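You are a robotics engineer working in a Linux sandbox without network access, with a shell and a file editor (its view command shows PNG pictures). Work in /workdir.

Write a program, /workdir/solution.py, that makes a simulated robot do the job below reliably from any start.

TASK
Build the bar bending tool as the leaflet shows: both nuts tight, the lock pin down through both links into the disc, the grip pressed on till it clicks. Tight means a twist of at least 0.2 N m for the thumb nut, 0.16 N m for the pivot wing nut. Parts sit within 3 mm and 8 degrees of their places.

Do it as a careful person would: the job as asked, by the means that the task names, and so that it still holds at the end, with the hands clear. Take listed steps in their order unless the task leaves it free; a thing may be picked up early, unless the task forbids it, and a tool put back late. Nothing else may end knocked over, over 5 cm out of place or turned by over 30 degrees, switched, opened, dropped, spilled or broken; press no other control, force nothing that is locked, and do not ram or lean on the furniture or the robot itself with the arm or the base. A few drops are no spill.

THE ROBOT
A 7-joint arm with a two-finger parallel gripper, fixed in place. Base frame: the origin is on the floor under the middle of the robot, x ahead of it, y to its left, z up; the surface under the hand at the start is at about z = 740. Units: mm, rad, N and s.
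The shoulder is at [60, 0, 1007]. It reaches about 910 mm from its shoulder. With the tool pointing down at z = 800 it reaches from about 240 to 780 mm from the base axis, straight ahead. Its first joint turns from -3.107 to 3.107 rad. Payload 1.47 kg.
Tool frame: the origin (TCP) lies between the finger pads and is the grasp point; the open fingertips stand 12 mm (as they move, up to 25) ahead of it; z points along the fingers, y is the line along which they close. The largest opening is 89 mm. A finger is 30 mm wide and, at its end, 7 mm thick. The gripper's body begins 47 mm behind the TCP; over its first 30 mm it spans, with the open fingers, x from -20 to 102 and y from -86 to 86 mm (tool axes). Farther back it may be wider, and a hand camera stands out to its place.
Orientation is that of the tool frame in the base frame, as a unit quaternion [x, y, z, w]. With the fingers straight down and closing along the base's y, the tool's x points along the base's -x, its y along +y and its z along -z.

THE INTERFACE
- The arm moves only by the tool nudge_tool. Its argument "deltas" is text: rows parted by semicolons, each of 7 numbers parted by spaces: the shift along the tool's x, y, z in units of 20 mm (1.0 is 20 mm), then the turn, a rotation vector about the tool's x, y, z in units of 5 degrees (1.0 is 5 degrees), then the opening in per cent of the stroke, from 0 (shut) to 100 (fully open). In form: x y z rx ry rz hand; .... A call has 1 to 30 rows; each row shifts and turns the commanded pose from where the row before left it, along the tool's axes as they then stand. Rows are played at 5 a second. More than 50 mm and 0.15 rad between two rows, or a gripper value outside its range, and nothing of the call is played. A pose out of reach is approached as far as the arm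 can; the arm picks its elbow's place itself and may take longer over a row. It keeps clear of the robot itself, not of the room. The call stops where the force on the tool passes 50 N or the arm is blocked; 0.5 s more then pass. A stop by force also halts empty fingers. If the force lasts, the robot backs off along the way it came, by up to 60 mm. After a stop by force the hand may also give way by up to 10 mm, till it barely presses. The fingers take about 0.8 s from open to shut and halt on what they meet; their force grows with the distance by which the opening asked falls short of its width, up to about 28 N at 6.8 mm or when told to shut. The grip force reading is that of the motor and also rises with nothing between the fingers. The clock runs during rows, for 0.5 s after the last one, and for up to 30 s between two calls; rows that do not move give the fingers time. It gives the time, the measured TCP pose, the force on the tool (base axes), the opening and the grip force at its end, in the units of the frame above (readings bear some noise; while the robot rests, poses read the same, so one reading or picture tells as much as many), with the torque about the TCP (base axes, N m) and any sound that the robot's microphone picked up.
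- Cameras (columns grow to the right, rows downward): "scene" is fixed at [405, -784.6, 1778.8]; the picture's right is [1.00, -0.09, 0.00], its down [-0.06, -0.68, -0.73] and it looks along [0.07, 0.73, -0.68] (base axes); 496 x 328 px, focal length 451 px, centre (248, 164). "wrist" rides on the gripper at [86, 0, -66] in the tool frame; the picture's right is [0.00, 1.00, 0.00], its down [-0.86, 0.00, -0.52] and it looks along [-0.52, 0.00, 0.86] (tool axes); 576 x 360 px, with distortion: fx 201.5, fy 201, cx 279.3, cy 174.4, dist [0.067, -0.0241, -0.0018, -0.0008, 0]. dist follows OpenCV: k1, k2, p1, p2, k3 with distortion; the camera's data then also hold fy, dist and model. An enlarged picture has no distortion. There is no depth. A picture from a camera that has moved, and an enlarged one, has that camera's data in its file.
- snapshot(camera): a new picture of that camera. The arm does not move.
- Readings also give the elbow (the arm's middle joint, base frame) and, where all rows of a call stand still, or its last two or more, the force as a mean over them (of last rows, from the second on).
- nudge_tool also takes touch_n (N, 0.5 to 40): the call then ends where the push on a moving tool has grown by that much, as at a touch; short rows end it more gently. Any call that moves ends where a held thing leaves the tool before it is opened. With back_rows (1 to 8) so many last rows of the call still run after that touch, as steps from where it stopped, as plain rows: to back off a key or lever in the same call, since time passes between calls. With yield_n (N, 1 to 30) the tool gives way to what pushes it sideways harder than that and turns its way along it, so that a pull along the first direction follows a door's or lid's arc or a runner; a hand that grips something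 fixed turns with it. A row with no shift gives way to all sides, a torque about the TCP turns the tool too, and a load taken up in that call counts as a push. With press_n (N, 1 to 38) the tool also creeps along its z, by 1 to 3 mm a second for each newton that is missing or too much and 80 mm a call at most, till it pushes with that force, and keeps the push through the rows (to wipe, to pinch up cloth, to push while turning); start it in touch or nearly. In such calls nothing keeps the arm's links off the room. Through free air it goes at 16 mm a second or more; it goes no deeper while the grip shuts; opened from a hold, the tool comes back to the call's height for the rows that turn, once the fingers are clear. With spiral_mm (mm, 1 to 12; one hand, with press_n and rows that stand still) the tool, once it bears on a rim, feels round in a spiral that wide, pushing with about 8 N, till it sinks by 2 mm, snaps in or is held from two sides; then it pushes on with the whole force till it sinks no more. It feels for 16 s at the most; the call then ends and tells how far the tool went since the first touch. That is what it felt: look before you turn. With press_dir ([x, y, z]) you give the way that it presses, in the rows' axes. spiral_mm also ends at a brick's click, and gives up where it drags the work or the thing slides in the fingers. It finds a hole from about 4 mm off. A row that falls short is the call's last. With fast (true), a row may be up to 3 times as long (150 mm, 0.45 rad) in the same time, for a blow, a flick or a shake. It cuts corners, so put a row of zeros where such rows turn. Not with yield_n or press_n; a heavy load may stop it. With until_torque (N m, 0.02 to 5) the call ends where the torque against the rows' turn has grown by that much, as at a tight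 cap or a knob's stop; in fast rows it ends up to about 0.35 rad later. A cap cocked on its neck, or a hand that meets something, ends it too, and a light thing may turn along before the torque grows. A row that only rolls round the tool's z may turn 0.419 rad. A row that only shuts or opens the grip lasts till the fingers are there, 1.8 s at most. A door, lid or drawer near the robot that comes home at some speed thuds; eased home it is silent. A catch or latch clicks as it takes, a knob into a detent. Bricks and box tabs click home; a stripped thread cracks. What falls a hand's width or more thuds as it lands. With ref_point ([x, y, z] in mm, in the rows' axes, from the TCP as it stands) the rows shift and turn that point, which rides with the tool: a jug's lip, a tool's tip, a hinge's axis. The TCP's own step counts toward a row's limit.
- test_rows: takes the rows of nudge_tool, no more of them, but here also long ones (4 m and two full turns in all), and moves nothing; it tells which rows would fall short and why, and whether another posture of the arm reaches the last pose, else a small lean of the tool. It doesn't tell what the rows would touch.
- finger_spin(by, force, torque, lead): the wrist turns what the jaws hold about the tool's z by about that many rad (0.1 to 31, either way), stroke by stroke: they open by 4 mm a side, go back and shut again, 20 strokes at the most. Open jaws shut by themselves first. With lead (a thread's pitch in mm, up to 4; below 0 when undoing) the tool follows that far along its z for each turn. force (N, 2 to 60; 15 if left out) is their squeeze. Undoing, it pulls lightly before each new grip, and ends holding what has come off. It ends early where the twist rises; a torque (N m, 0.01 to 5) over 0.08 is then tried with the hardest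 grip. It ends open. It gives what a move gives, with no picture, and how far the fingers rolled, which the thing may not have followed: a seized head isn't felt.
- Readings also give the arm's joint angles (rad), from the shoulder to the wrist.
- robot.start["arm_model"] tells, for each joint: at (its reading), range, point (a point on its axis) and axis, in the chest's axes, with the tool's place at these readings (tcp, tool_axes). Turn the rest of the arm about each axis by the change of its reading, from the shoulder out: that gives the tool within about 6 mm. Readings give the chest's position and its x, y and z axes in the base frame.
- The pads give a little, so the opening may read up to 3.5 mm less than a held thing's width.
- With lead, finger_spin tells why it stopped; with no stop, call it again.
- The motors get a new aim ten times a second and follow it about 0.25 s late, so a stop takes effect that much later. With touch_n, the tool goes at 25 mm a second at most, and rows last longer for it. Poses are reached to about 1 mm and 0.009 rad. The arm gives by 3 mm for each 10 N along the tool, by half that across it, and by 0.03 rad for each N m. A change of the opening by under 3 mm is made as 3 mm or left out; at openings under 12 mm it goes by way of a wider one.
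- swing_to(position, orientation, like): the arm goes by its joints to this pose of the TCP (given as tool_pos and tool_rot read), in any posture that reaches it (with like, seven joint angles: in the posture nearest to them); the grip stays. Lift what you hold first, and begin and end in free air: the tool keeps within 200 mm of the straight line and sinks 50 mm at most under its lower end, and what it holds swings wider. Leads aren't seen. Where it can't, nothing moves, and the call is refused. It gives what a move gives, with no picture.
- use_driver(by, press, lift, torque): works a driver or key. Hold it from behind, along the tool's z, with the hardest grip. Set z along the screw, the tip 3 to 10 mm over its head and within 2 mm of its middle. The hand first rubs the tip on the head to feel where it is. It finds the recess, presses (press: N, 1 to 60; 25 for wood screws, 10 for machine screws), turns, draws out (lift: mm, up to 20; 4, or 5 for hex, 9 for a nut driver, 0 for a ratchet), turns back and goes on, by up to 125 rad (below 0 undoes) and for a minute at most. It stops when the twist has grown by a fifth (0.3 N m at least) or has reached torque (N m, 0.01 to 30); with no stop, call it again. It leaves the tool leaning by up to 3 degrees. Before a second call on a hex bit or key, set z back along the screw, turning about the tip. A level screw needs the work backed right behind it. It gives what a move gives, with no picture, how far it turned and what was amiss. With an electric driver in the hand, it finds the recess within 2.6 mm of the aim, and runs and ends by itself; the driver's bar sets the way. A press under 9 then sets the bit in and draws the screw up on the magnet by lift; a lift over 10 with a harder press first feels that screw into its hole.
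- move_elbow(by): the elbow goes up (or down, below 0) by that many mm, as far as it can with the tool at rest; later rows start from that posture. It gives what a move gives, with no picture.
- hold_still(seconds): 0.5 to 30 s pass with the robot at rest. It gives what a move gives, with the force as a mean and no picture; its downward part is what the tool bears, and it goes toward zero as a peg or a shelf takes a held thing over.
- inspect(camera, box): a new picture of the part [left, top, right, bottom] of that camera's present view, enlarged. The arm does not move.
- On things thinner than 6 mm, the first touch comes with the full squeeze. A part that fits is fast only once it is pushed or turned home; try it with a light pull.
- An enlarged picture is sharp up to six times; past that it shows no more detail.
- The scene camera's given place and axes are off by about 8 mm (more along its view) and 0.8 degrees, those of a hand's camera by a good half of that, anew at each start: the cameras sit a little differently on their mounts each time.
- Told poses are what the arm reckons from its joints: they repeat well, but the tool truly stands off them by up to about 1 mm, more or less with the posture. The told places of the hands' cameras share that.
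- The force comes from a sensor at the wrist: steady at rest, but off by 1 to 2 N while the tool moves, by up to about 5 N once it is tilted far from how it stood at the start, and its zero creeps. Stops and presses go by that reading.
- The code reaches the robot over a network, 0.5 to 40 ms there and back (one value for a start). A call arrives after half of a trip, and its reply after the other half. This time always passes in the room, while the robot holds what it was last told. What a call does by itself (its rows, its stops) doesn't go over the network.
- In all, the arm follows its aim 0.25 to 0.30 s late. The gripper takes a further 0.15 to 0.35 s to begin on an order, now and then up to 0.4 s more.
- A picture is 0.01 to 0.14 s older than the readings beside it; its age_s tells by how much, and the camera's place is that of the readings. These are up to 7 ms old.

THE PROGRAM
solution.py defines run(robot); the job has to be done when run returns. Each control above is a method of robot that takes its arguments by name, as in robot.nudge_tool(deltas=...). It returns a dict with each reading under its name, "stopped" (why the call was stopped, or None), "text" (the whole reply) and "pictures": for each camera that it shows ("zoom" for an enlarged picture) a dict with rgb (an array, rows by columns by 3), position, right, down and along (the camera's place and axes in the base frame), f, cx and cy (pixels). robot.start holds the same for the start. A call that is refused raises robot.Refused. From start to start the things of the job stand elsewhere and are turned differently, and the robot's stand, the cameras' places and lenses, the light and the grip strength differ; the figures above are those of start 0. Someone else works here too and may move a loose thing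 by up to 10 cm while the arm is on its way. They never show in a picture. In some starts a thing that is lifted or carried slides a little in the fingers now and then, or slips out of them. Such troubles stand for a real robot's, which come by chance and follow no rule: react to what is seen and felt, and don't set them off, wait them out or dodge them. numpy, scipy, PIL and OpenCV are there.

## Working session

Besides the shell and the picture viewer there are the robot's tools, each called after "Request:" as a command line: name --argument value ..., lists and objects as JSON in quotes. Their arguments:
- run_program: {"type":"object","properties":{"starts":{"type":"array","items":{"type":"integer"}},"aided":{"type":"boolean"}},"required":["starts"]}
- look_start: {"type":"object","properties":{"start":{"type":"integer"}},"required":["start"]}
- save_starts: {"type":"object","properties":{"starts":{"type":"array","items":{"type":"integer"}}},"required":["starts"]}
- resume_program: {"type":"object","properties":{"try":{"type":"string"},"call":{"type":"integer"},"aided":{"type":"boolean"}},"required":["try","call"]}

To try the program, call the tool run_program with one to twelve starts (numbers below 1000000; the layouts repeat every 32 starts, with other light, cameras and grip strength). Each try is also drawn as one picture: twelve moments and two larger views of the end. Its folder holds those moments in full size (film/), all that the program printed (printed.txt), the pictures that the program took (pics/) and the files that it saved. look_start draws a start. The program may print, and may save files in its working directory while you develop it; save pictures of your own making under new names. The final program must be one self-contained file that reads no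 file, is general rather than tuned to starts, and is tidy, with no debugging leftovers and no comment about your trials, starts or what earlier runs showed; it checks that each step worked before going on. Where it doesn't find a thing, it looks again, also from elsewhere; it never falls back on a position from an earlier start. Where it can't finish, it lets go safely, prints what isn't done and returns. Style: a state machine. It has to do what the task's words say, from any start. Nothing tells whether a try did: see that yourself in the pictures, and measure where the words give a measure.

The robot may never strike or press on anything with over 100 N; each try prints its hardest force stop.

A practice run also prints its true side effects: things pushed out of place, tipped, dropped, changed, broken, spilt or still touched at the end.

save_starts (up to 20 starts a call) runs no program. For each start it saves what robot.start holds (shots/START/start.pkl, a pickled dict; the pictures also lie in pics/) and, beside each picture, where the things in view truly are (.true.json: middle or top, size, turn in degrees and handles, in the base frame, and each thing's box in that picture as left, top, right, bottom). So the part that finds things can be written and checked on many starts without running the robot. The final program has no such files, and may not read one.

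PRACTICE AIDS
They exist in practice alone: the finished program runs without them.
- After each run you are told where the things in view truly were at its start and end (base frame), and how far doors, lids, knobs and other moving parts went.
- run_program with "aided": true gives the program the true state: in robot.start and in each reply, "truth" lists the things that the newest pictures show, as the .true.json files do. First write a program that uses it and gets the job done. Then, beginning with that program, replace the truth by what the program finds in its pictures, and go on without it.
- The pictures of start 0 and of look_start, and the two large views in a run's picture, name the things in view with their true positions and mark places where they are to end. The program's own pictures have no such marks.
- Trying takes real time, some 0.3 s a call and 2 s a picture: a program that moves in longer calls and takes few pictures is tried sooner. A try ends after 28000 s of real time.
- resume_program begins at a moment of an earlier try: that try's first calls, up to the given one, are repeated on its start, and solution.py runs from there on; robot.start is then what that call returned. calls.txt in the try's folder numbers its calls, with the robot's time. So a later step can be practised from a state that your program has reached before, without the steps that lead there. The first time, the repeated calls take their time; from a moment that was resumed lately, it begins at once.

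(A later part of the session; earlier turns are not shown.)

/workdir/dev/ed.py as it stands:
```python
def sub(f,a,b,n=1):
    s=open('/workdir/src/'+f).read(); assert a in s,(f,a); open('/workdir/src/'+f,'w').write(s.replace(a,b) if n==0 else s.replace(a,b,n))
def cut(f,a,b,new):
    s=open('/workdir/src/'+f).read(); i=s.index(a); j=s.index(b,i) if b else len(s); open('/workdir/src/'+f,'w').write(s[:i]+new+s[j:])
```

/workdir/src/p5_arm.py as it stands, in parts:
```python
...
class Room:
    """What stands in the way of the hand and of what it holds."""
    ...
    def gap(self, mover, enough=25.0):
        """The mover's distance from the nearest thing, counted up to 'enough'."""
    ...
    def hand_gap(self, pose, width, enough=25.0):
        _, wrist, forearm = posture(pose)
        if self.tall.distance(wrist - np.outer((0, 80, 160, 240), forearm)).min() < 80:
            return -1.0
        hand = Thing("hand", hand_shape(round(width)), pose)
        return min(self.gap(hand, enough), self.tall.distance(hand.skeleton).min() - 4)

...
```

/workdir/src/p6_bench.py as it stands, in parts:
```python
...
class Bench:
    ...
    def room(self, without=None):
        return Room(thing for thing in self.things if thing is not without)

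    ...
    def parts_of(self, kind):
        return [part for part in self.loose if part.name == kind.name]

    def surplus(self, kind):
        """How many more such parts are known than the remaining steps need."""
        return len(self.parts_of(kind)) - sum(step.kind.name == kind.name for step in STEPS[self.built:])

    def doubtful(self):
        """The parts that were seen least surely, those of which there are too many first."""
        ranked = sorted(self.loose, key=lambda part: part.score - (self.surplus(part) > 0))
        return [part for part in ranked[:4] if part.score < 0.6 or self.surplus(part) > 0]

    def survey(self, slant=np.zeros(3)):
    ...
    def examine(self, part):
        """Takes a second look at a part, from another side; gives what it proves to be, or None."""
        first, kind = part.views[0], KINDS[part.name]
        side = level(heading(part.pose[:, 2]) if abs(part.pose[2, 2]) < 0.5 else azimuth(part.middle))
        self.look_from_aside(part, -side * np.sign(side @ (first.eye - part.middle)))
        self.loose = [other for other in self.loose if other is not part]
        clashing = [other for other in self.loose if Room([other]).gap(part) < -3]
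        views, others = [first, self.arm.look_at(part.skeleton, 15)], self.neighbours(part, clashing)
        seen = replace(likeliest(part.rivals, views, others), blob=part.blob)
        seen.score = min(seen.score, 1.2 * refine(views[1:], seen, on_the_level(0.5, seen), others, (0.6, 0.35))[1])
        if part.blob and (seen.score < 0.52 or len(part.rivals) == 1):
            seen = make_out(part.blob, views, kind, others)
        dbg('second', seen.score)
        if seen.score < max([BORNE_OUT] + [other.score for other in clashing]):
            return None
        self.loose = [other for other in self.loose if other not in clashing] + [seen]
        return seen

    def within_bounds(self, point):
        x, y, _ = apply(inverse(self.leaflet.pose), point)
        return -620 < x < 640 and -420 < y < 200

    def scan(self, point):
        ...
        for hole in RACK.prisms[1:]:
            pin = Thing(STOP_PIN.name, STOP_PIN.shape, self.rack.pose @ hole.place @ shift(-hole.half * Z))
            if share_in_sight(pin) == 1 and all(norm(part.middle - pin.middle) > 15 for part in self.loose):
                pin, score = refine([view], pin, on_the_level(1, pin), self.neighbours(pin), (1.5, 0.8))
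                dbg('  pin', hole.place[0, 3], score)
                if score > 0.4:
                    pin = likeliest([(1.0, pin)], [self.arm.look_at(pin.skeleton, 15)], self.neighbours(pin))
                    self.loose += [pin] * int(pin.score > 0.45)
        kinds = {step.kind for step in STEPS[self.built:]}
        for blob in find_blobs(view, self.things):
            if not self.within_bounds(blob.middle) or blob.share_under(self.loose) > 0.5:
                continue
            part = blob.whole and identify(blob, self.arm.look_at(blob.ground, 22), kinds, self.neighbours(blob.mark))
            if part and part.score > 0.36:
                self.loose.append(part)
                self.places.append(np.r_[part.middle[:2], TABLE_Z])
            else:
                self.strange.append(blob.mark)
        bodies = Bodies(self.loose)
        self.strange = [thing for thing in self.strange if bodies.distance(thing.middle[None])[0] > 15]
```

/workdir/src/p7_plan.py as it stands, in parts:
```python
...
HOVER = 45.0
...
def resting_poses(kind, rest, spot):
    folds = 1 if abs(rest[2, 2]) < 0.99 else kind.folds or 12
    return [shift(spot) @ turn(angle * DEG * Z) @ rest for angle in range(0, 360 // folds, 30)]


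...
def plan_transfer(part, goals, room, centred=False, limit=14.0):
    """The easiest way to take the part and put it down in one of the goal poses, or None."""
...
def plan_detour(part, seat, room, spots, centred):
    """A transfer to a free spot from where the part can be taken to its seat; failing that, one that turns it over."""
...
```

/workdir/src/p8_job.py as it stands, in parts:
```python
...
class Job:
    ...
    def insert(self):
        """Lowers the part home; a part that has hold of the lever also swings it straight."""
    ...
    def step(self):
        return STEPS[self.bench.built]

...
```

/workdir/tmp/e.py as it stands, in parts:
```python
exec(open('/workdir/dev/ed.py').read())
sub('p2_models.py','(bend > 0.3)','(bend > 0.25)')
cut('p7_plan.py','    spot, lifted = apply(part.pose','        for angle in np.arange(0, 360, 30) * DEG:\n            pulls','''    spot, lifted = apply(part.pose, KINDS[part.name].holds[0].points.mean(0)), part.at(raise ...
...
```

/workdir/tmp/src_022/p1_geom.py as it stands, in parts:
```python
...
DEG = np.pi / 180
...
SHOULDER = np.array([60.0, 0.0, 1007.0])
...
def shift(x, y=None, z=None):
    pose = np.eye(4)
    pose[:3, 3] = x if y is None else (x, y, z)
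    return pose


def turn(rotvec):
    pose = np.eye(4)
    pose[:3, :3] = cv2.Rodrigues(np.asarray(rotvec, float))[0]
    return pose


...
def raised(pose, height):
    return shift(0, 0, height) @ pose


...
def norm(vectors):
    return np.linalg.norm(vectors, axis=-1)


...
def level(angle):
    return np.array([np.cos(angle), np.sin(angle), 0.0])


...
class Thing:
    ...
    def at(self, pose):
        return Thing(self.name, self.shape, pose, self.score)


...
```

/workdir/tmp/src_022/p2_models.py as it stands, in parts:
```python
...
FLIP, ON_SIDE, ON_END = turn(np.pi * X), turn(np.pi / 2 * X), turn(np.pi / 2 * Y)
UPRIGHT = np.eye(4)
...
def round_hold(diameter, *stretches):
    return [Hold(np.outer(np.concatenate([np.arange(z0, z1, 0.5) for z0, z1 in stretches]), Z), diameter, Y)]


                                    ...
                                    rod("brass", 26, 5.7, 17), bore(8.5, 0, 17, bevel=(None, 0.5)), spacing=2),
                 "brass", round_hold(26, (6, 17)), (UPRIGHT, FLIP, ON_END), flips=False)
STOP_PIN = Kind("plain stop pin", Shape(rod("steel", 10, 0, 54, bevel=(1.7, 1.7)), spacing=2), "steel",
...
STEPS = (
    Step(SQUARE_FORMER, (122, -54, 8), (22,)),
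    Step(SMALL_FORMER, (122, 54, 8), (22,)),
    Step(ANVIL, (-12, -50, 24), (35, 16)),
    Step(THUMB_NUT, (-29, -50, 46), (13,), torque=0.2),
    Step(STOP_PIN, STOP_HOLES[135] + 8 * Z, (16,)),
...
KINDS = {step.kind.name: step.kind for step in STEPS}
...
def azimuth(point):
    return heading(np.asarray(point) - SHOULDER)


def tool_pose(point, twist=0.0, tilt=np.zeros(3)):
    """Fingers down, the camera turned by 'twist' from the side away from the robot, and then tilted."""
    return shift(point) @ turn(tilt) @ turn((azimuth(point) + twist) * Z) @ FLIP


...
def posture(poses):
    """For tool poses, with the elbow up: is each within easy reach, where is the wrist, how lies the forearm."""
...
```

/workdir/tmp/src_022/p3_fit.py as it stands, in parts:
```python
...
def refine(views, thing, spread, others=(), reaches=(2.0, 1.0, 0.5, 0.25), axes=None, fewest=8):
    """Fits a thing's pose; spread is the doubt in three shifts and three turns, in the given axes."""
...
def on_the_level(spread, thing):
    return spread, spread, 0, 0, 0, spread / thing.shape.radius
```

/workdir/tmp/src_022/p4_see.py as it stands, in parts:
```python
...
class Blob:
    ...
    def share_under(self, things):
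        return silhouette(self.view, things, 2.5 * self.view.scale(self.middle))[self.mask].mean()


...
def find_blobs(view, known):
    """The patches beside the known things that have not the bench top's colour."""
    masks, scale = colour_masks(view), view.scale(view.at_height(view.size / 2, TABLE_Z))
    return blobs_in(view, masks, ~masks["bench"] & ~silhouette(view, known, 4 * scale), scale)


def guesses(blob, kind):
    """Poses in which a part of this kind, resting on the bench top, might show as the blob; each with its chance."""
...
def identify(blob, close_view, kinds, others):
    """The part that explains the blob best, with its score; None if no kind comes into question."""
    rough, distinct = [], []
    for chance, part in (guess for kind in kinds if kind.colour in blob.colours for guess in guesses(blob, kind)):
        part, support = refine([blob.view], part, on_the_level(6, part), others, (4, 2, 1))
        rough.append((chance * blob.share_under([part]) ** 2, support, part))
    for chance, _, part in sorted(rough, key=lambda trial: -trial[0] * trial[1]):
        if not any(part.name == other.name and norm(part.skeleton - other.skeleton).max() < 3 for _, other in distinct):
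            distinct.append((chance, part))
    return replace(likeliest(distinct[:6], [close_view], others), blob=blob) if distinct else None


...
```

```bash
cd /workdir && cat src/p7_plan.py; cat dev/tail.py dev/x5.py dev/x2.py sm.sh ev.sh ln.sh dev/ed.py
```

```text
# ---------------------------------------------------------------- choosing a grasp

HOVER = 45.0
SPARE_TO_TAKE, SPARE_TO_LET_GO = 10.0, 6.0


@dataclass
class Plan:
    """The part as it lies and as it is to be put down, and the tool's pose in the part's frame."""
    part: Thing
    goal: np.ndarray
    grasp: np.ndarray
    width: float
    cost: float


def alike_poses(kind, pose):
    spins = [UPRIGHT] if kind.folds else [turn(angle * DEG * Z) for angle in range(0, 360, 15)]
    return np.array([pose @ twin @ spin for twin in kind.twins for spin in spins])


def resting_poses(kind, rest, spot):
    folds = 1 if abs(rest[2, 2]) < 0.99 else kind.folds or 12
    return [shift(spot) @ turn(angle * DEG * Z) @ rest for angle in range(0, 360 // folds, 30)]


@lru_cache(maxsize=None)
def grasps(kind, centred):
    """Tool poses in the part's frame, each with its width and cost; 'centred' keeps those along the part's axis."""
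    found = []
    for hold, pitch, aside in product(kind.holds, range(0, 360, 15), (0, -6, 6, -11, 11)):
        if centred and (pitch or aside or hold.cost):
            continue
        fingers = apply(turn(pitch * DEG * hold.across), X if hold.across[2] else -Z)
        middle = frame(hold.points.mean(0), hold.across, fingers) @ shift(aside, 0, 0)
        x, _, z = apply(inverse(middle), hold.points).T
        extent = np.ptp(hold.points[:, 1 if hold.across[2] else 2])
        for tip in np.arange(-extent / 2, max(extent, 14), np.clip(extent / 8, 0.75, 2.5)):
            touching = (abs(x) < 14) & (z < tip - 1.5) & (z > tip - 36)
            if touching.any() and np.ptp(hold.points[touching, 1 if hold.across[2] else 2]) >= max(3, 0.3 * extent):
                cost = hold.cost + (x[touching].mean() / 10) ** 2 + abs(aside) / 20 + 4 * max(0.8 - touching.mean(), 0)
                cost += 0.02 * abs(tip - z.max() - 3)
                found.append((middle @ shift(0, 0, tip - fingertip(hold.width)), hold.width, cost))
    return found


def strain(tools, width, skew=0.0):
    """How awkward tool poses are; infinite where the arm cannot take them or hover over them.

    The jaws stay level, but for 'skew' rad."""
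    tilt = np.arccos(np.clip(-tools[:, 2, 2], -1, 1))
    outward = (tools[:, :3, 0] * unit((tools[:, :3, 3] - SHOULDER) * (1, 1, 0))).sum(1)
    lowest = tools[:, 2, 3] + fingertip(width) * tools[:, 2, 2] - abs(tools[:, 2, :2]) @ (15, width / 2 + 12)
    usable = (tilt < 62 * DEG) & (abs(tools[:, 2, 1]) < 0.11 + skew) & (lowest > TABLE_Z + 0.5)
    if usable.any():
        usable[usable] = posture(np.array([tools[usable], raised(tools[usable], HOVER + 15)]))[0].all(0)
    return np.where(usable, 4 * tilt + 0.25 * (1 - outward) ** 2, np.inf)


def roomiest(tools, strains, room, width, limit):
    """The cost and index of the best tool pose, counting its clearance as well."""
    best = limit, None
    for k in np.argsort(strains):
        if strains[k] >= best[0]:
            break
        gap = room.hand_gap(raised(tools[k], 4), width, 10)
        cost = strains[k] + 10 / max(gap, 0.1) - 1
        if gap > 1.5 and cost < best[0] and room.hand_gap(tools[k], width, 1) > 0.3:
            best = cost, k
    return best


def plan_transfer(part, goals, room, centred=False, limit=14.0):
    """The easiest way to take the part and put it down in one of the goal poses, or None."""
    kind, options, plan = KINDS[part.name], [], None
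    starts, ends = alike_poses(kind, part.pose), np.concatenate([alike_poses(kind, goal) for goal in goals])
    skew = np.arccos(min(abs(part.pose[2, :3]).max(), 1))
    for grasp, width, cost in grasps(kind, centred):
        taking = strain(starts @ grasp, width, skew)
        if taking.min() < np.inf:
            putting = strain(ends @ grasp, width)
            options.append((cost + taking.min() + putting.min(), cost, grasp, width, taking, putting))
    itself = Room([part.at(UPRIGHT)])
    for least, cost, grasp, width, taking, putting in sorted(options, key=lambda option: option[0]):
        if least >= limit - 0.3:
            break
        if itself.gap(Thing("hand", hand_shape(round(width + SPARE_TO_TAKE)), grasp), 4) < 3:
            continue
        first, start = roomiest(starts @ grasp, taking, room, width + SPARE_TO_TAKE, limit - cost - putting.min())
        if start is not None:
            second, end = roomiest(ends @ grasp, putting, room, width + SPARE_TO_LET_GO, limit - cost - first)
            if end is not None:
                limit = cost + first + second
                plan = Plan(part.at(starts[start]), ends[end], grasp, width, limit)
    return plan


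def plan_detour(part, seat, room, spots, centred):
    """A transfer to a free spot from where the part can be taken to its seat; failing that, one that turns it over."""
    kind = KINDS[part.name]
    if not plan_transfer(part, [pose for rest in kind.rests for pose in resting_poses(kind, rest, spots[0])[::3]], room, limit=16):
        return None
    for rest, spot in product(kind.rests, spots):
        stages = resting_poses(kind, rest, spot)
        if rest is kind.rests[0]:
            onward = [plan_transfer(part.at(stage), [seat], room, centred) for stage in stages]
            costs = np.array([plan.cost if plan else np.inf for plan in onward])
            stages = [stage for stage, cost in zip(stages, costs) if cost < costs.min() + 1]
        plan = stages and plan_transfer(part, stages, room)
        if plan:
            return plan
    return None


def plan_set_down(held, width, room, spots):
    """The pose in which a part is most easily put down, held as it is."""
    kind = KINDS[held.name]
    goals = np.concatenate([alike_poses(kind, pose) for rest, spot in product(kind.rests, spots[:2])
                            for pose in resting_poses(kind, rest, spot)])
    tools = goals @ inverse(held.pose)
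    best = roomiest(tools, strain(raised(tools, 10), width, 0.1), room, width + SPARE_TO_LET_GO, np.inf)[1]
    if best is None:
        raise Setback(f"there is no place to put the {held.name} down")
    return goals[best]


def plan_drag(part, room):
    """Tool poses between which the shut fingers, pressed on a part that cannot be grasped, draw it clear; or None."""
    hand, itself, options = Thing("hand", hand_shape(0), UPRIGHT), Room([part]), []
    spot, lifted = apply(part.pose, KINDS[part.name].holds[0].points.mean(0)), part.at(raised(part.pose, 3))
    outward, tightest = level(azimuth(spot)), min(room.gap(lifted), 3) - 1
    for lean, twist in product((0, 0.3, 0.5, 0.6, 0.65, 0.7, 0.75), (0, np.pi / 2, -np.pi / 2)):
        start = tool_pose(spot, twist, lean * np.cross(outward, Z))
        points = hand.at(start).skeleton
        start = shift(spot - 5 * lean * outward - points[points[:, 2] < points[:, 2].min() + 1].mean(0)) @ start
        while itself.gap(hand.at(start)) < 0:
            start = raised(start, 1)
        if not posture(np.array([start, raised(start, HOVER)]))[0].all():
            continue
        for angle in np.arange(0, 360, 30) * DEG:
            pulls = [shift(length * level(azimuth(spot) + angle)) for length in range(0, 81, 8)]
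            free = list(takewhile(lambda pull: room.gap(lifted.at(pull @ lifted.pose), 3) > tightest
                                  and room.hand_gap(pull @ start, 0, 3) > 2, pulls))
            if len(free) > 2:
                end = lifted.at(free[-1] @ lifted.pose)
                worth = room.gap(end) - max(abs(norm((end.middle - SHOULDER)[:2]) - 500), 150) / 2 - 5 * (lean + abs(twist))
                options.append((worth + len(free), start, free[-1] @ start))
    return max(options, key=lambda option: option[0])[1:] if options else None




# ---- development harness
import os as _os, pickle as _pk, time as _time, traceback as _tb
class _Rec:
    def __init__(s,robot):
        s.r=robot; s.start=robot.start; s.Refused=robot.Refused; s.log=[]; s.n=0; s.f=open('trace.txt','w'); s.t=0
    def __getattr__(s,name):
        def call(**k):
            try: r=getattr(s.r,name)(**k)
            except s.Refused as e:
                s.log.append((name,k,str(e))); s.f.write(f'   REFUSED {name} {e}\n'); raise
            c=dict(r); c['pictures']={}
            for cam,p in (r.get('pictures') or {}).items():
                s.n+=1; c['pictures'][cam]={**p,'rgb':f'{s.n:03d}_{cam}.png'}
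            s.log.append((name,k,c))
            if 'tool_pos' in r:
                s.t=r['time_s']
                extra=[l for l in r['text'].split('\n') if l.split(':')[0] not in ('time_s','tool_pos','tool_rot','contact_force','ft_torque','width','finger_force','joint angles','elbow','chest position','chest axes') and not l.startswith('joints allow')]
                o={a:(round(b,2) if isinstance(b,float) else b) for a,b in k.items() if a not in('deltas','press_dir')}
                s.f.write(f"   {len(s.log)+s.first} t{r['time_s']} {name[:6]} n{k.get('deltas','').count(';')+1} {o or ''} p{r['tool_pos']} F{r['contact_force']} T{r['ft_torque']} w{r['width']}/{r['finger_force']} j7 {r['joint angles'][6]} {' | '.join(l for l in extra if not l.startswith('mean force'))}\n".replace(": the force on the tool changed by as much as was asked"," TOUCH").replace("; the commanded pose now lies on the row's line, as far along as the tool got","").replace(', ',',').replace("'",''))
            else: s.f.write(f'   {len(s.log)+s.first} pic {s.n}\n')
            s.f.flush()
            return r
        return call
_run=run
_rec=None
_SH={**{k:v.shape for k,v in KINDS.items()},'base':BASE,'rack':RACK,'leaflet':LEAFLET,'wall':WALL,**{'K'+k:v for k,v in KINDS.items()},**{f'S{i}':s for i,s in enumerate(STEPS)}}
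def _plain(o):
    for k,v in _SH.items():
        if o is v: return ('ref',k)
    if isinstance(o,Thing): return ('thing',o.name,_plain(o.shape),o.pose,o.score)
    if isinstance(o,Shape): return ('shape',o.prisms[0].half) if len(o.prisms)==1 else ('ref','grip')
    if isinstance(o,Plan): return ('plan',{k:_plain(v) for k,v in vars(o).items()})
    if isinstance(o,list): return ('list',[_plain(x) for x in o])
    if isinstance(o,(int,float,np.ndarray,np.floating,str,dict,type(None))): return ('val',o)
    return None
def _unplain(p):
    if p[0]=='ref': return _SH[p[1]]
    if p[0]=='thing': return Thing(p[1],_unplain(p[2]),p[3],p[4])
    if p[0]=='shape': return Shape(block('black',2*p[1][0],2*p[1][1],0,30))
    if p[0]=='plan': return Plan(**{k:_unplain(v) for k,v in p[1].items()})
    if p[0]=='list': return [_unplain(x) for x in p[1] if x]
    return p[1]
def dbg(*a,hook=None):
    with np.printoptions(precision=2,suppress=True,linewidth=200):
        _rec.f.write(' '.join(f'{x:.2f}' if isinstance(x,(float,np.floating)) else str(x) for x in a)+(f' @{len(_rec.log)+_rec.first}' if hook else '')+'\n'); _rec.f.flush()
    if hook:
        job=hook[0]
        _rec.states[len(_rec.log)+_rec.first]=[{k:_plain(v) for k,v in vars(o).items()} for o in (job,job.arm,job.bench)]+[hook[1].name]
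        if job.bench.built>=_STOP or _os.path.exists('/workdir/STOP'): raise KeyboardInterrupt
def run(robot):
    global _rec
    _rec=_Rec(robot); _rec.states={}; _rec.first=0; t=_time.time(); c=_time.process_time()
    try:
        if 'wrist' not in (robot.start.get('pictures') or {}):
            _rec.first=_FROM[1]
            saved=_pk.load(open(f'/workdir/runs/{_FROM[0]}/states.pkl','rb'))[_FROM[1]]
            _rec.start={**saved[1]['reply'][1],'pictures':{'wrist':saved[1]['lens'][1]}}
            job=Job(_rec)
            for o,d in zip((job,job.arm,job.bench),saved):
                for k,v in d.items():
                    if v: setattr(o,k,_unplain(v))
            job.run(State[saved[3]])
        else: _run(_rec)
    except KeyboardInterrupt: pass
    except Exception:
        dbg(_tb.format_exc()); print(_tb.format_exc()[-200:])
    finally:
        _pk.dump((_rec.start,_rec.log),open('log.pkl','wb')); _pk.dump(_rec.states,open('states.pkl','wb'))
        dbg('real',_time.time()-t,'cpu',_time.process_time()-c,'pics',_rec.n)

# injected drops
import random as _rnd
_travel=Arm.travel
def _tr(self,pose,room,held=None):
    if not hasattr(self,'rng'): self.rng=_rnd.Random(int(self.pose[0,3]*10)+_SEED)
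    if held is not None and self.rng.random()<_P:
        path=room.route(self.aim,pose,self.width,held); k=max(1,int(len(path)*self.rng.uniform(0.35,1.0)))
        self.play(path[:k]); w=self.width
        self.opening=w+14; self.play((path[k:k+3] or [self.aim])); self.wait(2); self.set_opening(0)
        raise Setback('INJECTED drop')
    _travel(self,pose,room,held)
Arm.travel=_tr
_P=0.3; _SEED=1
STEPS=STEPS[8:]+STEPS[:8]
#!/bin/bash
# sm.sh prefix : setbacks per run (repeats folded)
for d in /workdir/runs/$1*; do echo "-- $(basename $d): $(grep '^==' $d/trace.txt | tail -1) $(tail -1 $d/trace.txt)"; sed 's/the hand did not get to its place//; s/stopped in row [0-9]*: //' $d/trace.txt | awk '/^==/{s=$3" "$NF; c=$NF} /^!!|^Traceback|Error/{m=substr($0,4,90); if(m==l){printf " %s",c}else{if(l)print ""; printf "   %s %s",s,m}; l=m} END{if(l)print ""}' | head -${2:-14}; done
#!/bin/bash
# ev.sh run from to [width]: events between calls
awk -v a=$2 -v b=$3 '/^   [0-9]+ /{n=$1; if($2=="pic")p=$3} n>=a&&n<=b&&!/^   [0-9]/{print "p"p" "$0}' /workdir/runs/$1/trace.txt | grep -Ev '^p[0-9]+ +(still|pin|rack|base|lever|locate)' | sed -E "s/'//g; s/ +/ /g; s/^p[0-9]+ == ([A-Z_]+).* (@[0-9]+)/\1\2/; s/\. / /g; s/\.\]/]/" | cut -c1-${4:-100} | tr '\n' ';' | sed -E 's/;(CHOOSE|RECOVER)/\n\1/g'; echo
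#!/bin/bash
# ln.sh run from to [width]: trace lines between calls
awk -v a=$2 -v b=$3 '/^   [0-9]+ /{n=$1} n>=a&&n<=b' /workdir/runs/$1/trace.txt | sed 's/ nudge_//; s/^  *//; s/stopped in row/st/; s/ T\[[^]]*\]//; s/the commanded pose is now the measured one//' | cut -c1-${4:-170}
def sub(f,a,b,n=1):
    s=open('/workdir/src/'+f).read(); assert a in s,(f,a); open('/workdir/src/'+f,'w').write(s.replace(a,b) if n==0 else s.replace(a,b,n))
def cut(f,a,b,new):
    s=open('/workdir/src/'+f).read(); i=s.index(a); j=s.index(b,i) if b else len(s); open('/workdir/src/'+f,'w').write(s[:i]+new+s[j:])
```

```bash
cd /workdir && cat src/p8_job.py; cat dev/off.py
```

```text
# ---------------------------------------------------------------- the job

SETBACKS_PER_STEP = 7


class State(Enum):
    SET_UP = auto()
    CHOOSE = auto()
    SEARCH = auto()
    DRAG = auto()
    TAKE = auto()
    PUT_ASIDE = auto()
    ALIGN = auto()
    INSERT = auto()
    THREAD = auto()
    TIGHTEN = auto()
    PRESS = auto()
    STRAIGHTEN = auto()
    CHECK = auto()
    RECOVER = auto()
    REVIEW = auto()
    FINISH = auto()
    END = auto()


class Job:
    """One method for each state; it does that state's work and gives the next state."""

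    def __init__(self, robot):
        self.robot = robot
        self.arm = Arm(robot)
        self.bench = Bench(self.arm)
        self.part = self.plan = self.held = self.twin = self.last_seen = None
        self.ready, self.setbacks, self.detours = False, 0, 0

    def run(self, state=State.SET_UP):
        while state is not State.END:
            dbg('==', state.name, self.bench.built, self.step.kind.name if self.bench.built < len(STEPS) else '', hook=(self, state))
            try:
                state = getattr(self, state.name.lower())()
            except (Setback, self.robot.Refused) as trouble:
                dbg('!!', state.name, trouble)
                self.setbacks += 1
                if state is State.FINISH:
                    state = State.END
                else:
                    state = State.RECOVER if self.setbacks <= SETBACKS_PER_STEP else State.FINISH

    # ------------------------------------------------------------ states

    def set_up(self):
        arm, bench = self.arm, self.bench
        arm.opening = 0
        arm.move(raised(arm.aim, max(TABLE_Z + 310 - arm.aim[2, 3], 0)))
        near = find_pattern(View(self.robot.start["pictures"]["scene"]), (400, 0), 700, TABLE_Z + 16, base_pattern)[0][:3, 3]
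        aside = 50 * level(2.4 * self.setbacks) * (self.setbacks > 0)
        bench.find_fixtures(near, aside)
        bench.find_base(near)
        bench.calibrate()
        bench.find_fixtures(near, aside)
        self.ready = True
        list(bench.survey())
        return State.CHOOSE

    def choose(self):
        """Picks a part for the next step, makes sure of it and plans how to move it."""
        bench, step = self.bench, self.step
        seat, centred = bench.seat(step), step.torque > 0
        parts = bench.parts_of(step.kind)
        if not parts:
            return State.SEARCH

        def promise(part):
            plan = plan_transfer(part, [seat], bench.room(part), centred)
            in_the_way = Room([bench.base]).gap(part) < 3
            return 60 * min(part.score, 0.6) - (plan.cost if plan else 15) + 30 * in_the_way * (self.setbacks < 3)

        part = max(parts, key=promise) if parts[1:] else parts[0]
        self.last_seen = part.middle
        self.part = part = bench.examine(part)
        if not part or part.name != step.kind.name:
            raise Setback(f"a second look does not show the {step.kind.name}")
        room = bench.room(part)
        self.plan = plan_transfer(part, [seat], room, centred)
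        self.twin = self.plan and inverse(seat) @ self.plan.goal
        if not self.plan:
            self.detours += 1
            if self.detours > 5:
                raise Setback(f"the {part.name} cannot be grasped as its seat needs")
            self.plan = plan_detour(part, seat, room, bench.free_spots(part), centred)
        dbg('plan', self.twin is not None, *([self.plan.cost, self.plan.grasp[:3, 3], self.plan.grasp[:3, 2]] if self.plan else []))
        return State.TAKE if self.plan else State.DRAG

    def search(self):
        """Looks where the part last was, then at doubtful things, then over the whole bench."""
        bench, kind = self.bench, self.step.kind
        slant = 0.35 * level(2.4 * self.setbacks) * (self.setbacks > 1)
        for _ in bench.search_near(kind, bench.rack.middle if self.last_seen is None else self.last_seen, slant):
            if bench.surplus(kind) >= 0:
                break
        if not bench.parts_of(kind):
            bench.find_fixtures(bench.base.pose[:3, 3], 100 * slant)
            if not any(bench.parts_of(kind) for _ in bench.survey(slant)):
                raise Setback(f"no {kind.name} was found")
        return State.CHOOSE

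    def drag(self):
        """Draws a part to where it can be grasped."""
        arm, bench = self.arm, self.bench
        way = plan_drag(self.part, bench.room(self.part))
        if not way:
            raise Setback(f"the hand cannot get at the {self.part.name}")
        arm.travel(raised(way[0], HOVER), bench.room())
        self.look_before_taking(self.part)
        arm.lower(raised(way[0], -4), 4)
        pull = (way[1] - way[0])[:3, 3]
        arm.press(9, rows=int(norm(pull) / 4), way=pull)
        self.last_seen = self.part.middle + pull
        arm.rise(HOVER)
        return State.SEARCH

    def take(self):
        arm, bench, plan = self.arm, self.bench, self.plan
        arm.opening = plan.width + SPARE_TO_TAKE
        arm.travel(raised(plan.part.pose @ plan.grasp, HOVER), bench.room(self.part))
        part = self.look_before_taking(plan.part)
        tool = part.pose @ plan.grasp
        arm.lower(tool, 5)
        if arm.pose[2, 3] > tool[2, 3] + 2.5:
            raise Setback(f"the fingers met something beside the {part.name}")
        arm.set_opening(0)
        if not 0.8 * plan.width - 2.5 < arm.width < plan.width + 2:
            raise Setback(f"the fingers did not close on the {part.name}")
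        self.held = part.at(inverse(arm.pose) @ part.pose)
        if self.step.torque and part.pose[2, 2] > 0.9 and norm((part.pose - bench.seat(self.step))[:2, 3]) < 2:
            self.twin = turn(heading((inverse(bench.seat(self.step)) @ part.pose)[:, 0]) * Z)
            return State.THREAD
        arm.rise(HOVER)
        self.see_held()
        return State.PUT_ASIDE if self.twin is None else State.ALIGN

    def put_aside(self):
        arm, goal = self.arm, self.plan.goal
        arm.travel(raised(goal @ inverse(self.held.pose), HOVER), self.bench.room(), self.held)
        self.see_held(0)
        arm.lower(raised(goal @ inverse(self.held.pose), -2), 4)
        self.last_seen = self.held.at(goal).middle
        self.let_go()
        return State.REVIEW if self.setbacks else State.SEARCH

    def align(self):
        """Brings the part just over its seat and measures both in the same pictures."""
        arm, bench, step, room = self.arm, self.bench, self.step, self.bench.room()
        arm.travel(raised(self.seated_tool, max(step.entries[0] + 14, HOVER)), room, self.held)
        arm.move(raised(self.seated_tool, step.entries[0] + 10), 10, rest=1)
        view, middle = self.see_held(), self.held.at(bench.seat(step) @ self.twin).middle
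        if not bench.refit([view, arm.look_at(middle, 70)], middle, [self.held.at(arm.pose @ self.held.pose)]):
            raise Setback("the base is not as it was")
        if not posture(self.seated_tool)[0] or room.hand_gap(self.seated_tool, arm.width + 3) < -1:
            raise Setback(f"the {step.kind.name} has slid too far in the fingers")
        arm.move(raised(self.seated_tool, step.entries[0] + 3), 10)
        return State.THREAD if step.torque else State.INSERT

    def insert(self):
        """Lowers the part home; a part that has hold of the lever also swings it straight."""
        arm, bench, step = self.arm, self.bench, self.step
        self.feel_down(step.pause)
        if step.steers and abs(bench.lever) > 0.5 * DEG:
            tool, swings = raised(self.seated_tool, step.pause), np.linspace(0, -bench.lever, int(abs(bench.lever) / 0.01) + 2)
            arm.play([about(bench.base.pose[:3, 3], swing * Z) @ tool for swing in swings], touch_n=20)
            bench.lever = 0.0
        if step.kind is LOCK_PIN:
            self.feel_down(0)
        self.let_go()
        return State.PRESS if step.kind is GRIP else State.CHECK

    def thread(self):
        """Sets the nut lightly on the start of its thread."""
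        arm, step, tool = self.arm, self.step, self.seated_tool
        arm.move(raised(tool, 3), 0.4, touch_n=3)
        dbg('touch', (arm.pose - tool)[:3, 3])
        arm.press(4)
        if arm.pose[2, 3] - tool[2, 3] > step.entries[0] - 2:
            arm.press(6, spiral_mm=3)
        dbg('thread', (arm.pose - tool)[:3, 3])
        if arm.pose[2, 3] - tool[2, 3] > step.entries[0] - 1 or not self.holding:
            raise Setback(f"the {step.kind.name} did not find its stud")
        return State.TIGHTEN

    def tighten(self):
        """Runs the nut down stroke by stroke, and draws it up till the wrist feels the twist."""
        arm, step = self.arm, self.step
        height, self.held = arm.pose[2, 3] - self.seated_tool[2, 3], None
        centred = self.bench.seat(step) @ self.twin @ self.plan.grasp
        stroke, clear = np.pi if step.kind.folds else 5.0, 2 * step.kind.shape.skeleton[:, 0].max() + 9
        arm.set_opening(clear)
        arm.move(raised(centred, height), 5)
        for _ in range(int(75 / stroke)):
            dbg('nut', arm.aim[2, 3] - centred[2, 3])
            arm.set_opening(0)
            if arm.roll(max(2.5 - arm.last_joint, 0), 0.25, until_torque=0.14):
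                for _ in range(12):
                    arm.roll(0.02, 0.1)
                    if abs(arm.torque[2]) > 1.4 * step.torque:
                        dbg('tight', arm.torque[2])
                        self.let_go()
                        return State.CHECK
            arm.set_opening(clear)
            arm.roll(-stroke, 0.4, sink=min(PITCH * stroke / (2 * np.pi), arm.aim[2, 3] - centred[2, 3] - 1.5))
        raise Setback(f"the {step.kind.name} does not get tight")

    def press(self):
        """Pushes the grip home from above with the shut fingers."""
        arm, bench = self.arm, self.bench
        grip, room = Thing(GRIP.name, GRIP.shape, bench.seat(self.step)), bench.room()
        top = apply(grip.pose, GRIP.height * Z)
        tools = np.array([tool_pose(top, twist, lean * np.cross(level(azimuth(top)), Z)) @ shift(-fingertip(0) * Z)
                          for twist, lean in product(np.arange(-150, 151, 30) * DEG, (0, 0.15, 0.3))])
        tool = tools[roomiest(tools, strain(tools, 0), room, 0, np.inf)[1] or 0]
        arm.opening = 0
        arm.travel(raised(tool, HOVER + 15), Room([*room.things, grip.at(raised(grip.pose, HOVER))]))
        arm.lower(tool, 6)
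        for force in (20, 30, 38, 38):
            if not arm.clicked:
                arm.press(force, rows=12)
                dbg('press', force, arm.clicked, (arm.pose - tool)[:3, 3])
        arm.rise(HOVER)
        if not arm.clicked:
            raise Setback("the grip did not click")
        return State.STRAIGHTEN

    def straighten(self):
        """Shuts the fingers on the grip where it belongs, which takes up the handle's play."""
        arm, bench = self.arm, self.bench
        bench.lever = 0.0
        grip, room = Thing(GRIP.name, GRIP.shape, bench.seat(self.step)), bench.room()
        width = GRIP.holds[0].width
        tools = np.array([grip.pose @ shift(GRIP.height * Z) @ turn(spin * Z) @ FLIP @ turn((skew, pitch, 0))
                          for spin, skew, pitch in product((0, np.pi), (0, -0.2, 0.2), (0, -0.3, 0.3))])
        best = roomiest(tools, strain(tools, width, 0.1), room, 2 * width, np.inf)[1]
        if best is not None:
            arm.opening = 2 * width
            arm.travel(raised(tools[best], HOVER), Room([*room.things, grip]))
            if not arm.lower(tools[best], 5):
                arm.set_opening(width - 4)
            self.let_go()
        return State.CHECK

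    def check(self):
        """Makes sure by a picture that the part sits in its place."""
        bench, step = self.bench, self.step
        part = Thing(step.kind.name, step.kind.shape, bench.seat(step))
        self.last_seen = part.middle
        view = self.arm.look_at(part.skeleton, 10)
        seen = self.find_on_seat(view, [0])
        if not seen or norm(seen.middle - part.middle) > 2.5:
            raise Setback(f"the {part.name} is not seen in its place")
        bench.built += 1
        if step.on_lever:
            bench.refit([view, self.arm.look_at(part.middle, 90)], part.middle)
        self.setbacks, self.detours, self.last_seen, self.arm.clicked = 0, 0, None, False
        return State.CHOOSE if bench.built < len(STEPS) else State.FINISH

    def recover(self):
        """Gets the hand clear and takes the step up again; a part still held is put aside at every second setback."""
        arm, bench = self.arm, self.bench
        if self.held and not self.holding:
            self.last_seen, self.held = np.r_[arm.pose[:2, 3], TABLE_Z], None
        lift = np.clip(TABLE_Z + 190 - arm.aim[2, 3], 0, 75)
        if not self.held or arm.move(raised(arm.aim, lift), 5, touch_n=20):
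            self.let_go(lift)
        if not self.ready:
            return State.SET_UP
        if not self.held:
            return State.REVIEW
        if self.twin is not None and self.setbacks % 2:
            return State.ALIGN
        self.plan.goal, self.twin = plan_set_down(self.held, arm.width, bench.room(), bench.free_spots()), None
        return State.PUT_ASIDE

    def review(self):
        """Looks the work over after a setback: the base or lever may have moved, or the part be on its pin after all."""
        bench, step = self.bench, self.step
        bench.look_over_base()
        part = Thing(step.kind.name, step.kind.shape, bench.seat(step))
        seen = None
        if self.last_seen is not None and norm((self.last_seen - part.middle)[:2]) < 60:
            bench.look_from_aside(part, level(2.4 * self.setbacks))
            view = self.arm.look_at(np.r_[part.skeleton, part.skeleton + step.entries[0] * Z], 10)
            seen = self.find_on_seat(view, np.arange(0, step.entries[0], 3))
        if not seen:
            return State.SEARCH if bench.surplus(step.kind) < 0 else State.CHOOSE
        if step.kind is GRIP:
            return State.STRAIGHTEN if self.arm.clicked else State.PRESS
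        if not step.torque and norm(seen.middle - part.middle) < 2.5:
            return State.CHECK
        self.plan = plan_transfer(seen, [part.pose], bench.room(), step.torque > 0)
        if not self.plan:
            raise Setback(f"the hand cannot get at the {part.name}")
        self.part, self.twin = seen, inverse(part.pose) @ self.plan.goal
        return State.TAKE

    def finish(self):
        """Sets down whatever is held, tells what is missing and takes the hand away."""
        missing = [step.kind.name for step in STEPS[self.bench.built:]]
        print(f"Not done: {', '.join(missing)}." if missing else "The bending tool is built.")
        if self.holding:
            self.arm.lower(raised(self.arm.aim, TABLE_Z - self.arm.aim[2, 3]), 5)
            self.let_go()
        self.arm.rise(np.clip(TABLE_Z + 220 - self.arm.aim[2, 3], 0, 120))
        return State.END

    # ------------------------------------------------------------ what the states share

    @property
    def step(self):
        return STEPS[self.bench.built]

    @property
    def holding(self):
        return self.held is not None and self.arm.width > 3

    @property
    def seated_tool(self):
        """The tool's pose when the held part is in its seat."""
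        return self.bench.seat(self.step) @ self.twin @ inverse(self.held.pose)

    def look_before_taking(self, part):
        """The part's exact pose, from just over it; from now on it no longer counts as lying there."""
        others = self.bench.neighbours(self.part)
        self.bench.loose = [other for other in self.bench.loose if other is not self.part]
        seen, support = refine([self.arm.look_at(part.skeleton)], part, on_the_level(2, part), others)
        dbg('hover', support, seen.middle - part.middle)
        if support < 0.35:
            raise Setback(f"the {part.name} is not where it was")
        return seen

    def see_held(self, least=0.22):
        """Measures how the part now sits in the fingers; gives the picture."""
        arm = self.arm
        if not self.holding:
            raise Setback(f"the {self.held.name} slipped out of the fingers")
        part, pads = self.held.at(arm.pose @ self.held.pose), arm.pose @ shift(0, 0, fingertip(arm.width) - 10)
        if part.name == GRIP.name and arm.width < 26:
            part.shape = grip_shape(25.4, arm.width - 1.5)
        view = arm.look_at(part.skeleton, 12)

        def fitted(aside, down, pitch):
            start = part.at(raised(pads @ shift(aside * X) @ turn(pitch * Y) @ inverse(pads) @ part.pose, -down))
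            return refine([view], start, (2, 1, 2, 0.01, 0.05, 0.01), axes=pads)

        seen, support = fitted(0, 0, 0)
        if support < 0.6:
            dbg('in hand first', support)
            slid = max((fitted(*slide) for slide in product((0, -4, 4), (0, 4, 8), (0, -0.12, 0.12))), key=lambda fit: fit[1])
            seen, support = slid if slid[1] > support + 0.08 else (seen, support)
        dbg('in hand', support, (seen.middle - part.middle) @ arm.pose[:3, :3], rotvec_of(inverse(arm.pose) @ seen.pose @ inverse(self.held.pose)) / DEG)
        if support < least:
            raise Setback(f"the {part.name} is not seen in the fingers")
        self.held = seen.at(inverse(arm.pose) @ seen.pose)
        return view

    def find_on_seat(self, view, heights):
        """The step's part, if the view shows it at about one of these heights over its seat."""
        kind, seat = self.step.kind, self.bench.seat(self.step)
        spins = np.arange(0, 180, 15) * DEG if kind is WING_NUT else [0]
        starts = [Thing(kind.name, kind.shape, raised(seat, height) @ turn(spin * Z)) for height, spin in product(heights, spins)]
        seen, support = max((refine([view], start, (1, 1, 3, 0, 0, 0.1), self.bench.assembly, fewest=30) for start in starts),
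                            key=lambda fit: fit[1])
        dbg('check', support, seen.middle - starts[0].middle, rotvec_of(inverse(seat) @ seen.pose)[2] / DEG)
        return seen if support > BORNE_OUT else None

    def let_go(self, lift=HOVER + 15):
        self.held = None
        if self.arm.opening < self.arm.width - 1:
            self.arm.set_opening(max(self.arm.width, self.plan.width if self.plan else 0) + SPARE_TO_LET_GO)
        self.arm.rise(lift)

    def feel_down(self, height):
        """Lowers the held part to that height over its seat, feeling round wherever it catches."""
        arm, tool, stalls = self.arm, self.seated_tool, 0
        while stalls < 3 and self.holding:
            before = arm.pose[2, 3]
            stopped = arm.lower(raised(tool, height or -1.5), 8, [tool[2, 3] + entry for entry in self.step.entries])
            dbg('insert', bool(stopped), (arm.pose - tool)[:3, 3])
            if arm.pose[2, 3] - tool[2, 3] < height + 1.5:
                return
            if before - arm.pose[2, 3] < 1:
                stalls += 1
                arm.press(12, spiral_mm=3)
                dbg('spiral', (arm.pose - tool)[:3, 3])
        raise Setback(f"the {self.held.name} does not go home")


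def run(robot):
    Job(robot).run()
"""offline helpers"""
import pickle, glob, sys, json, numpy as np, cv2, time
sys.path.insert(0,'/workdir/dev')
from util import sheet
for f in sorted(glob.glob('/workdir/src/p*.py')): exec(compile(open(f).read(),f,'exec'),globals())
np.set_printoptions(precision=2,suppress=True,linewidth=200)
def dbg(*a): print(*[f'{x:.2f}' if isinstance(x,(float,np.floating)) else x for x in a])
def loadrun(run):
    d=glob.glob(f'/workdir/runs/{run}')[0]
    start,log=pickle.load(open(d+'/log.pkl','rb'))
    pics=[None]; last=start
    files=sorted([f for f in glob.glob(d+'/pics/*.png') if not f.split('/')[-1].startswith('000_')],key=lambda f:int(f.split('/')[-1].split('_')[0]))
    files=files[len(files)-sum(len(r['pictures']) for _,_,r in log if not isinstance(r,str)):]
    for i,(name,k,r) in enumerate(log):
        if isinstance(r,str): continue
        if 'tool_pos' in r: last=r
        for cam,p in r['pictures'].items():
            p=dict(p); p['file']=files[len(pics)-1]; p['last']=last; p['call']=i+1; p['truth']=r.get('truth'); p['camera']=k.get('camera')
            pics.append(p)
    return start,log,pics
def rgb(p): return cv2.imread(p['file'])[...,::-1].copy()
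def toolpose(r): return shift(r['tool_pos'])@turn(Rotation.from_quat(r['tool_rot']).as_rotvec())
def view(p,corr=np.eye(4)):
    r=p['last']
    v=View({**p,'rgb':rgb(p)},corr,[Thing('fingers',hand_shape(round(r['width']),False),toolpose(r))]); v.tool=toolpose(r)
    return v
def overlay(v,things,others=(),up=1,im=None,col=(0,255,0)):
    im=cv2.resize(v.rgb,None,fx=up,fy=up,interpolation=cv2.INTER_CUBIC) if im is None else im
    for t in things:
        tr=Trace(v,t,[o for o in others if o is not t])
        for u in tr.pixels(t.pose)*up:
            x,y=int(u[0]),int(u[1])
            if 0<=x<im.shape[1] and 0<=y<im.shape[0]: im[y,x]=col
    return im
PAL={'red':(255,0,0),'brass':(255,200,0),'green':(0,200,0),'blue':(0,80,255),'black':(0,0,0),'steel':(255,255,255)}
def paint(v):
    m=colour_masks(v); im=v.rgb.copy()
    for k,c in PAL.items(): im[m[k]]=c
    return im
def loadworld(run):
    things,corr=pickle.load(open(f'/workdir/runs/{run}/world.pkl','rb'))
    shapes={**{k:v.shape for k,v in KINDS.items()},'base':BASE,'rack':RACK,'leaflet':LEAFLET,'wall':WALL}
    return [Thing(n,shapes[n],p,s) for n,p,s in things],corr
def loadstate(run,call):
    src=open('/workdir/dev/tail.py').read(); g=globals(); exec(src[src.index('_SH='):src.index('def dbg')],g)
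    st=pickle.load(open(f'/workdir/runs/{run}/states.pkl','rb')); saved=st[max(k for k in st if k<=call)]
    job=Job.__new__(Job); job.arm=Arm.__new__(Arm); job.bench=Bench(job.arm)
    for o,d in zip((job,job.arm,job.bench),saved):
        for k,v in d.items():
            if v: setattr(o,k,g['_unplain'](v))
    return job
```

```bash
cd /workdir && cp -r src tmp/src_024 && cat > /tmp/e1.py <<'EOF'
import sys; sys.path.insert(0,'/workdir/dev')
from ed import *
sub('p2_models.py','"brass", round_hold(26, (6, 17)), (UPRIGHT, FLIP, ON_END), flips=False)','"brass", round_hold(26, (6, 17)), (UPRIGHT, FLIP, ON_END, turn(43.5 * DEG * Y)), flips=False)')
# priors
sub('p4_see.py','''    """The part that explains the blob best, with its score; None if no kind comes into question."""
    rough, distinct = [], []
    for chance, part in (guess for kind in kinds if kind.colour in blob.colours for guess in guesses(blob, kind)):
        part, support = refine([blob.view], part, on_the_level(6, part), others, (4, 2, 1))
        rough.append((chance * blob.share_under([part]) ** 2, support, part))
''','''    """The part that explains the blob best, given each kind's chance; None if no kind comes into question."""
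    rough, distinct = [], []
    for kind in kinds:
        for chance, part in guesses(blob, kind) if kind.colour in blob.colours else ():
            part, support = refine([blob.view], part, on_the_level(6, part), others, (4, 2, 1))
            rough.append((kinds[kind] * chance * blob.share_under([part]) ** 2, support, part))
''')
sub('p6_bench.py','''        kinds = {step.kind for step in STEPS[self.built:]}
        for blob in find_blobs(view, self.things):
            if not self.within_bounds(blob.middle) or blob.share_under(self.loose) > 0.5:
                continue
''','''        for blob in find_blobs(view, self.things):
            if not self.within_bounds(blob.middle) or blob.share_under(self.loose) > 0.5:
                continue
            kinds = {step.kind: 1.0 if self.surplus(step.kind) < 0 else 0.8 for step in STEPS[self.built:]}
''')
sub('p6_bench.py','''        ranked = sorted(self.loose, key=lambda part: part.score - (self.surplus(part) > 0))
        return [part for part in ranked[:4] if part.score < 0.6 or self.surplus(part) > 0]
''','''        def spare(part):
            return sum(other.score < part.score for other in self.parts_of(part)) < self.surplus(part)

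        ranked = sorted(self.loose, key=lambda part: part.score - spare(part))
        return [part for part in ranked[:4] if part.score < 0.6 or spare(part)]
''')
sub('p6_bench.py','if Room([other]).gap(part) < -3]','if norm((other.middle - part.middle)[:2]) < 9 or Room([other]).gap(part) < -3]')
sub('p7_plan.py','np.clip(extent / 8, 0.75, 2.5)):','np.clip(extent / 8, 0.75, hold.width / 8)):')
sub('p7_plan.py','>= max(3, 0.3 * extent):','>= np.clip(0.3 * extent, 3, 0.4 * hold.width):')
sub('p7_plan.py','4 * tilt + 0.25 * (1 - outward) ** 2','4 * tilt + 3 * abs(tools[:, 2, 1]) + 0.25 * (1 - outward) ** 2')
cut('p7_plan.py','def plan_detour','def plan_set_down','''def plan_detour(part, seat, room, spots, centred):
    """A transfer to a free spot from where the part can be taken to its seat; failing that, the one that rights it most."""
    kind, makeshifts = KINDS[part.name], []
    if not plan_transfer(part, [pose for rest in kind.rests for pose in resting_poses(kind, rest, spots[0])[::3]], room, limit=16):
        return None
    for rest, spot in product(kind.rests, spots):
        stages = resting_poses(kind, rest, spot)
        makeshift = plan_transfer(part, stages, room)
        if makeshift:
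            makeshifts.append((rest[2, 2] - makeshift.cost / 100, makeshift))
            onward = [plan_transfer(part.at(stage), [seat], room, centred) for stage in stages]
            costs = np.array([plan.cost if plan else np.inf for plan in onward])
            stages = [stage for stage, cost in zip(stages, costs) if cost < costs.min() + 1]
            plan = stages and plan_transfer(part, stages, room)
            if plan:
                return plan
    return max(makeshifts, key=lambda option: option[0], default=(0, None))[1]


''')
cut('p7_plan.py','    for lean, twist in product((0, 0.3, 0.5, 0.6','    return max(options','''    for lean, twist in product((0, 0.3, 0.5, 0.6, 0.65, 0.7, 0.75), (np.pi / 2, -np.pi / 2, 0)):
        over = tool_pose(spot, twist, lean * np.cross(outward, Z))
        points = hand.at(over).skeleton
        over = shift(spot - points[points[:, 2] < points[:, 2].min() + 1].mean(0)) @ over
        while itself.gap(hand.at(over)) < 0:
            over = raised(over, 1)
        for way in (level(azimuth(spot) + angle * DEG) for angle in range(0, 360, 30)):
            starts = [(behind, shift(-behind * way) @ over) for behind in (5, 2, -1, -4)]
            starts = [(behind, start) for behind, start in starts if posture(np.array([start, raised(start, HOVER)]))[0].all()]
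            for behind, start in starts[:1]:
                pulls = (shift(length * way) for length in range(0, 81, 8))
                free = list(takewhile(lambda pull: room.gap(lifted.at(pull @ lifted.pose), 3) > tightest
                                      and room.hand_gap(pull @ start, 0, 3) > 2, pulls))
                if len(free) > 2:
                    end = lifted.at(free[-1] @ lifted.pose)
                    worth = room.gap(end) + len(free) - max(abs(norm((end.middle - SHOULDER)[:2]) - 500), 150) / 2
                    options.append((worth + behind - 5 * lean + 8 * abs(twist), start, free[-1] @ start))
''')
sub('p8_job.py','SETBACKS_PER_STEP = 7','SETBACKS_PER_STEP, DETOURS_PER_STEP = 11, 10')
sub('p8_job.py','self.detours > 5','self.detours > DETOURS_PER_STEP')
EOF
python3 /tmp/e1.py; grep -n "pin " runs/024_start0/trace.txt | head -8; ls runs | tail -12; cat dev/t_plan.py; cat dev/t_drop.py; nproc
```

```text
31:  pin 100.00 0.61
42:  still plain stop pin 0.55 0.39
44:  pin -100.00 0.10
45:  pin -60.00 0.15
46:  pin -20.00 0.19
47:  pin 20.00 0.25
48:  pin 60.00 0.45
63:  still lock pin 0.57 0.44
022_start12
022_start13
022_start4
022_start5
023_start12
023_start6
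024_start0
024_start12
024_start3
024_start6
024_start7
024_start9
exec(open('/workdir/dev/off.py').read())
def mkbench(run):
    things,corr=loadworld(run); b=Bench(None); b.base,b.rack,b.leaflet=things[:3]
    b.loose=[t for t in things[4:] if t.name!='plain stop pin' or t.score>.52]
    b.places=[np.r_[p.middle[:2],TABLE_Z] for p in b.loose]
    return b
def desc(plan):
    if plan is None: return 'NONE'
    t0,t1=[twist_and_tilt(p@plan.grasp) for p in (plan.part.pose,plan.goal)]
    return 'c%.1f tilt %.0f/%.0f twist %.0f/%.0f g%s'%(plan.cost,norm(t0[1])/DEG,norm(t1[1])/DEG,t0[0]/DEG,t1[0]/DEG,plan.grasp[:3,3].round())
if __name__=='__main__':
  for run in sys.argv[1:]:
    b=mkbench(run); T=time.time()
    for step in STEPS:
        c=[p for p in b.loose if p.name==step.kind.name]
        goal=b.base.pose@shift(step.seat)
        if c:
            part=min(c,key=lambda p:norm((p.middle-SHOULDER)[:2])); t=time.time()
            plan=plan_transfer(part,[goal],b.room(part),step.torque>0)
            ax=part.pose[:3,0 if abs(part.pose[2,2])>.9 else 2]
            if plan is None or plan.cost>(9 if step.kind in(GRIP,LOCK_PIN) else 5): print(run[9:],step.kind.name,'r%.0f ang%.0f'%(norm((part.middle-SHOULDER)[:2]),wrap(heading(ax)-azimuth(part.middle))/DEG),'seat r%.0f'%norm((goal[:3,3]-SHOULDER)[:2]),desc(plan),'%.1fs'%(time.time()-t))
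            if plan is None:
                t=time.time(); plan=plan_detour(part,goal,b.room(part),b.free_spots(part),step.torque>0); print('    detour',desc(plan),plan and plan.goal[2,2].round(1),'%.1fs'%(time.time()-t))
            if plan is None:
                t=time.time(); rk=plan_rake(part,b.room(part)); print('    rake',rk and (twist_and_tilt(rk[0]),rk[0][:3,3]-part.middle,(rk[1]-rk[0])[:3,3]),'%.1fs'%(time.time()-t))
            b.loose.remove(part)
        b.built+=1
    print('--',run,round(time.time()-T))
exec(open('/workdir/dev/off.py').read())
_d=dbg
def dbg(*a): pass
ims=[];masks_=[]
for s in sys.argv[1:]:
    run=f'022_start{s}'; start,log,pics=loadrun(run); job=loadstate(run,9999); b=job.bench; corr=job.arm.correction
    L=[l.split('[')[0].split()[1:] for l in open(f'/workdir/runs/{run}/trace.txt') if l.startswith('DROP')]
    prev=[]
    for i in range(0,len(L),3):
        name=' '.join(L[i][:-1]); ns=[int(x[-1]) for x in L[i:i+3]]
        wide=view(pics[ns[0]-1],corr)
        t=time.time(); b.loose=[p for p in b.loose if p.name!=name or norm(p.middle-toolpose([r for _,k,r in log[:pics[ns[0]-2]['call']] if 'tool_pos' in r][-1])[:3,3]+50*Z)>55]
        blobs=find_strays(wide,b.things,KINDS[name])
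        res=[]
        for blob in blobs[:4]:
            vs=[]
            for n in ns[:2]:
                v=view(pics[n],corr)
                vs.append(v if v.holds(v.pixels(blob.ground),15).all() else view(pics[n-1],corr))
            mark=Thing('m',Shape(block('black',*blob.size[::-1],0,30)),shift(*blob.middle[:2],TABLE_Z))
            others=b.neighbours(mark)
            res.append((make_out(blob,vs,KINDS[name],others),others))
        if not res: print(s,name,'none'); continue
        part,others=max(res,key=lambda r:r[0].score)
        ee=np.mean([edges_explained(v,part,others) for v in part.views])
        print(s,name,len(blobs),[f'{r.blob.size.round().astype(int)}{"".join(c[:2] for c in r.blob.colours)} {r.score:.2f}' for r,_ in res],'ee %.2f'%ee,part.middle.round(1),part.pose[2,:3],'pen %.1f'%Room(others).gap(part),'%.1fs'%(time.time()-t))
        v=part.views[1]; im=overlay(v,[part],others); c=v.pixels(part.middle); r=int(max(part.shape.radius*1.15*v.scale(part.middle),40))
        crop=cv2.getRectSubPix(im,(2*r,2*r),tuple(map(float,c))); ims.append(cv2.resize(crop,(170,170),interpolation=cv2.INTER_AREA))
        m=wide.rgb.copy()
        for x in blobs: m[x.mask]=(255,0,255)
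        masks_.append(m)
        b.loose.append(part)
while len(ims)%7: ims.append(0*ims[0])
cv2.imwrite('/workdir/tmp/a.png',np.vstack([np.hstack(ims[i:i+7]) for i in range(0,len(ims),7)])[...,::-1])
pickle.dump(masks_,open('/workdir/tmp/masks.pkl','wb'))
2
```

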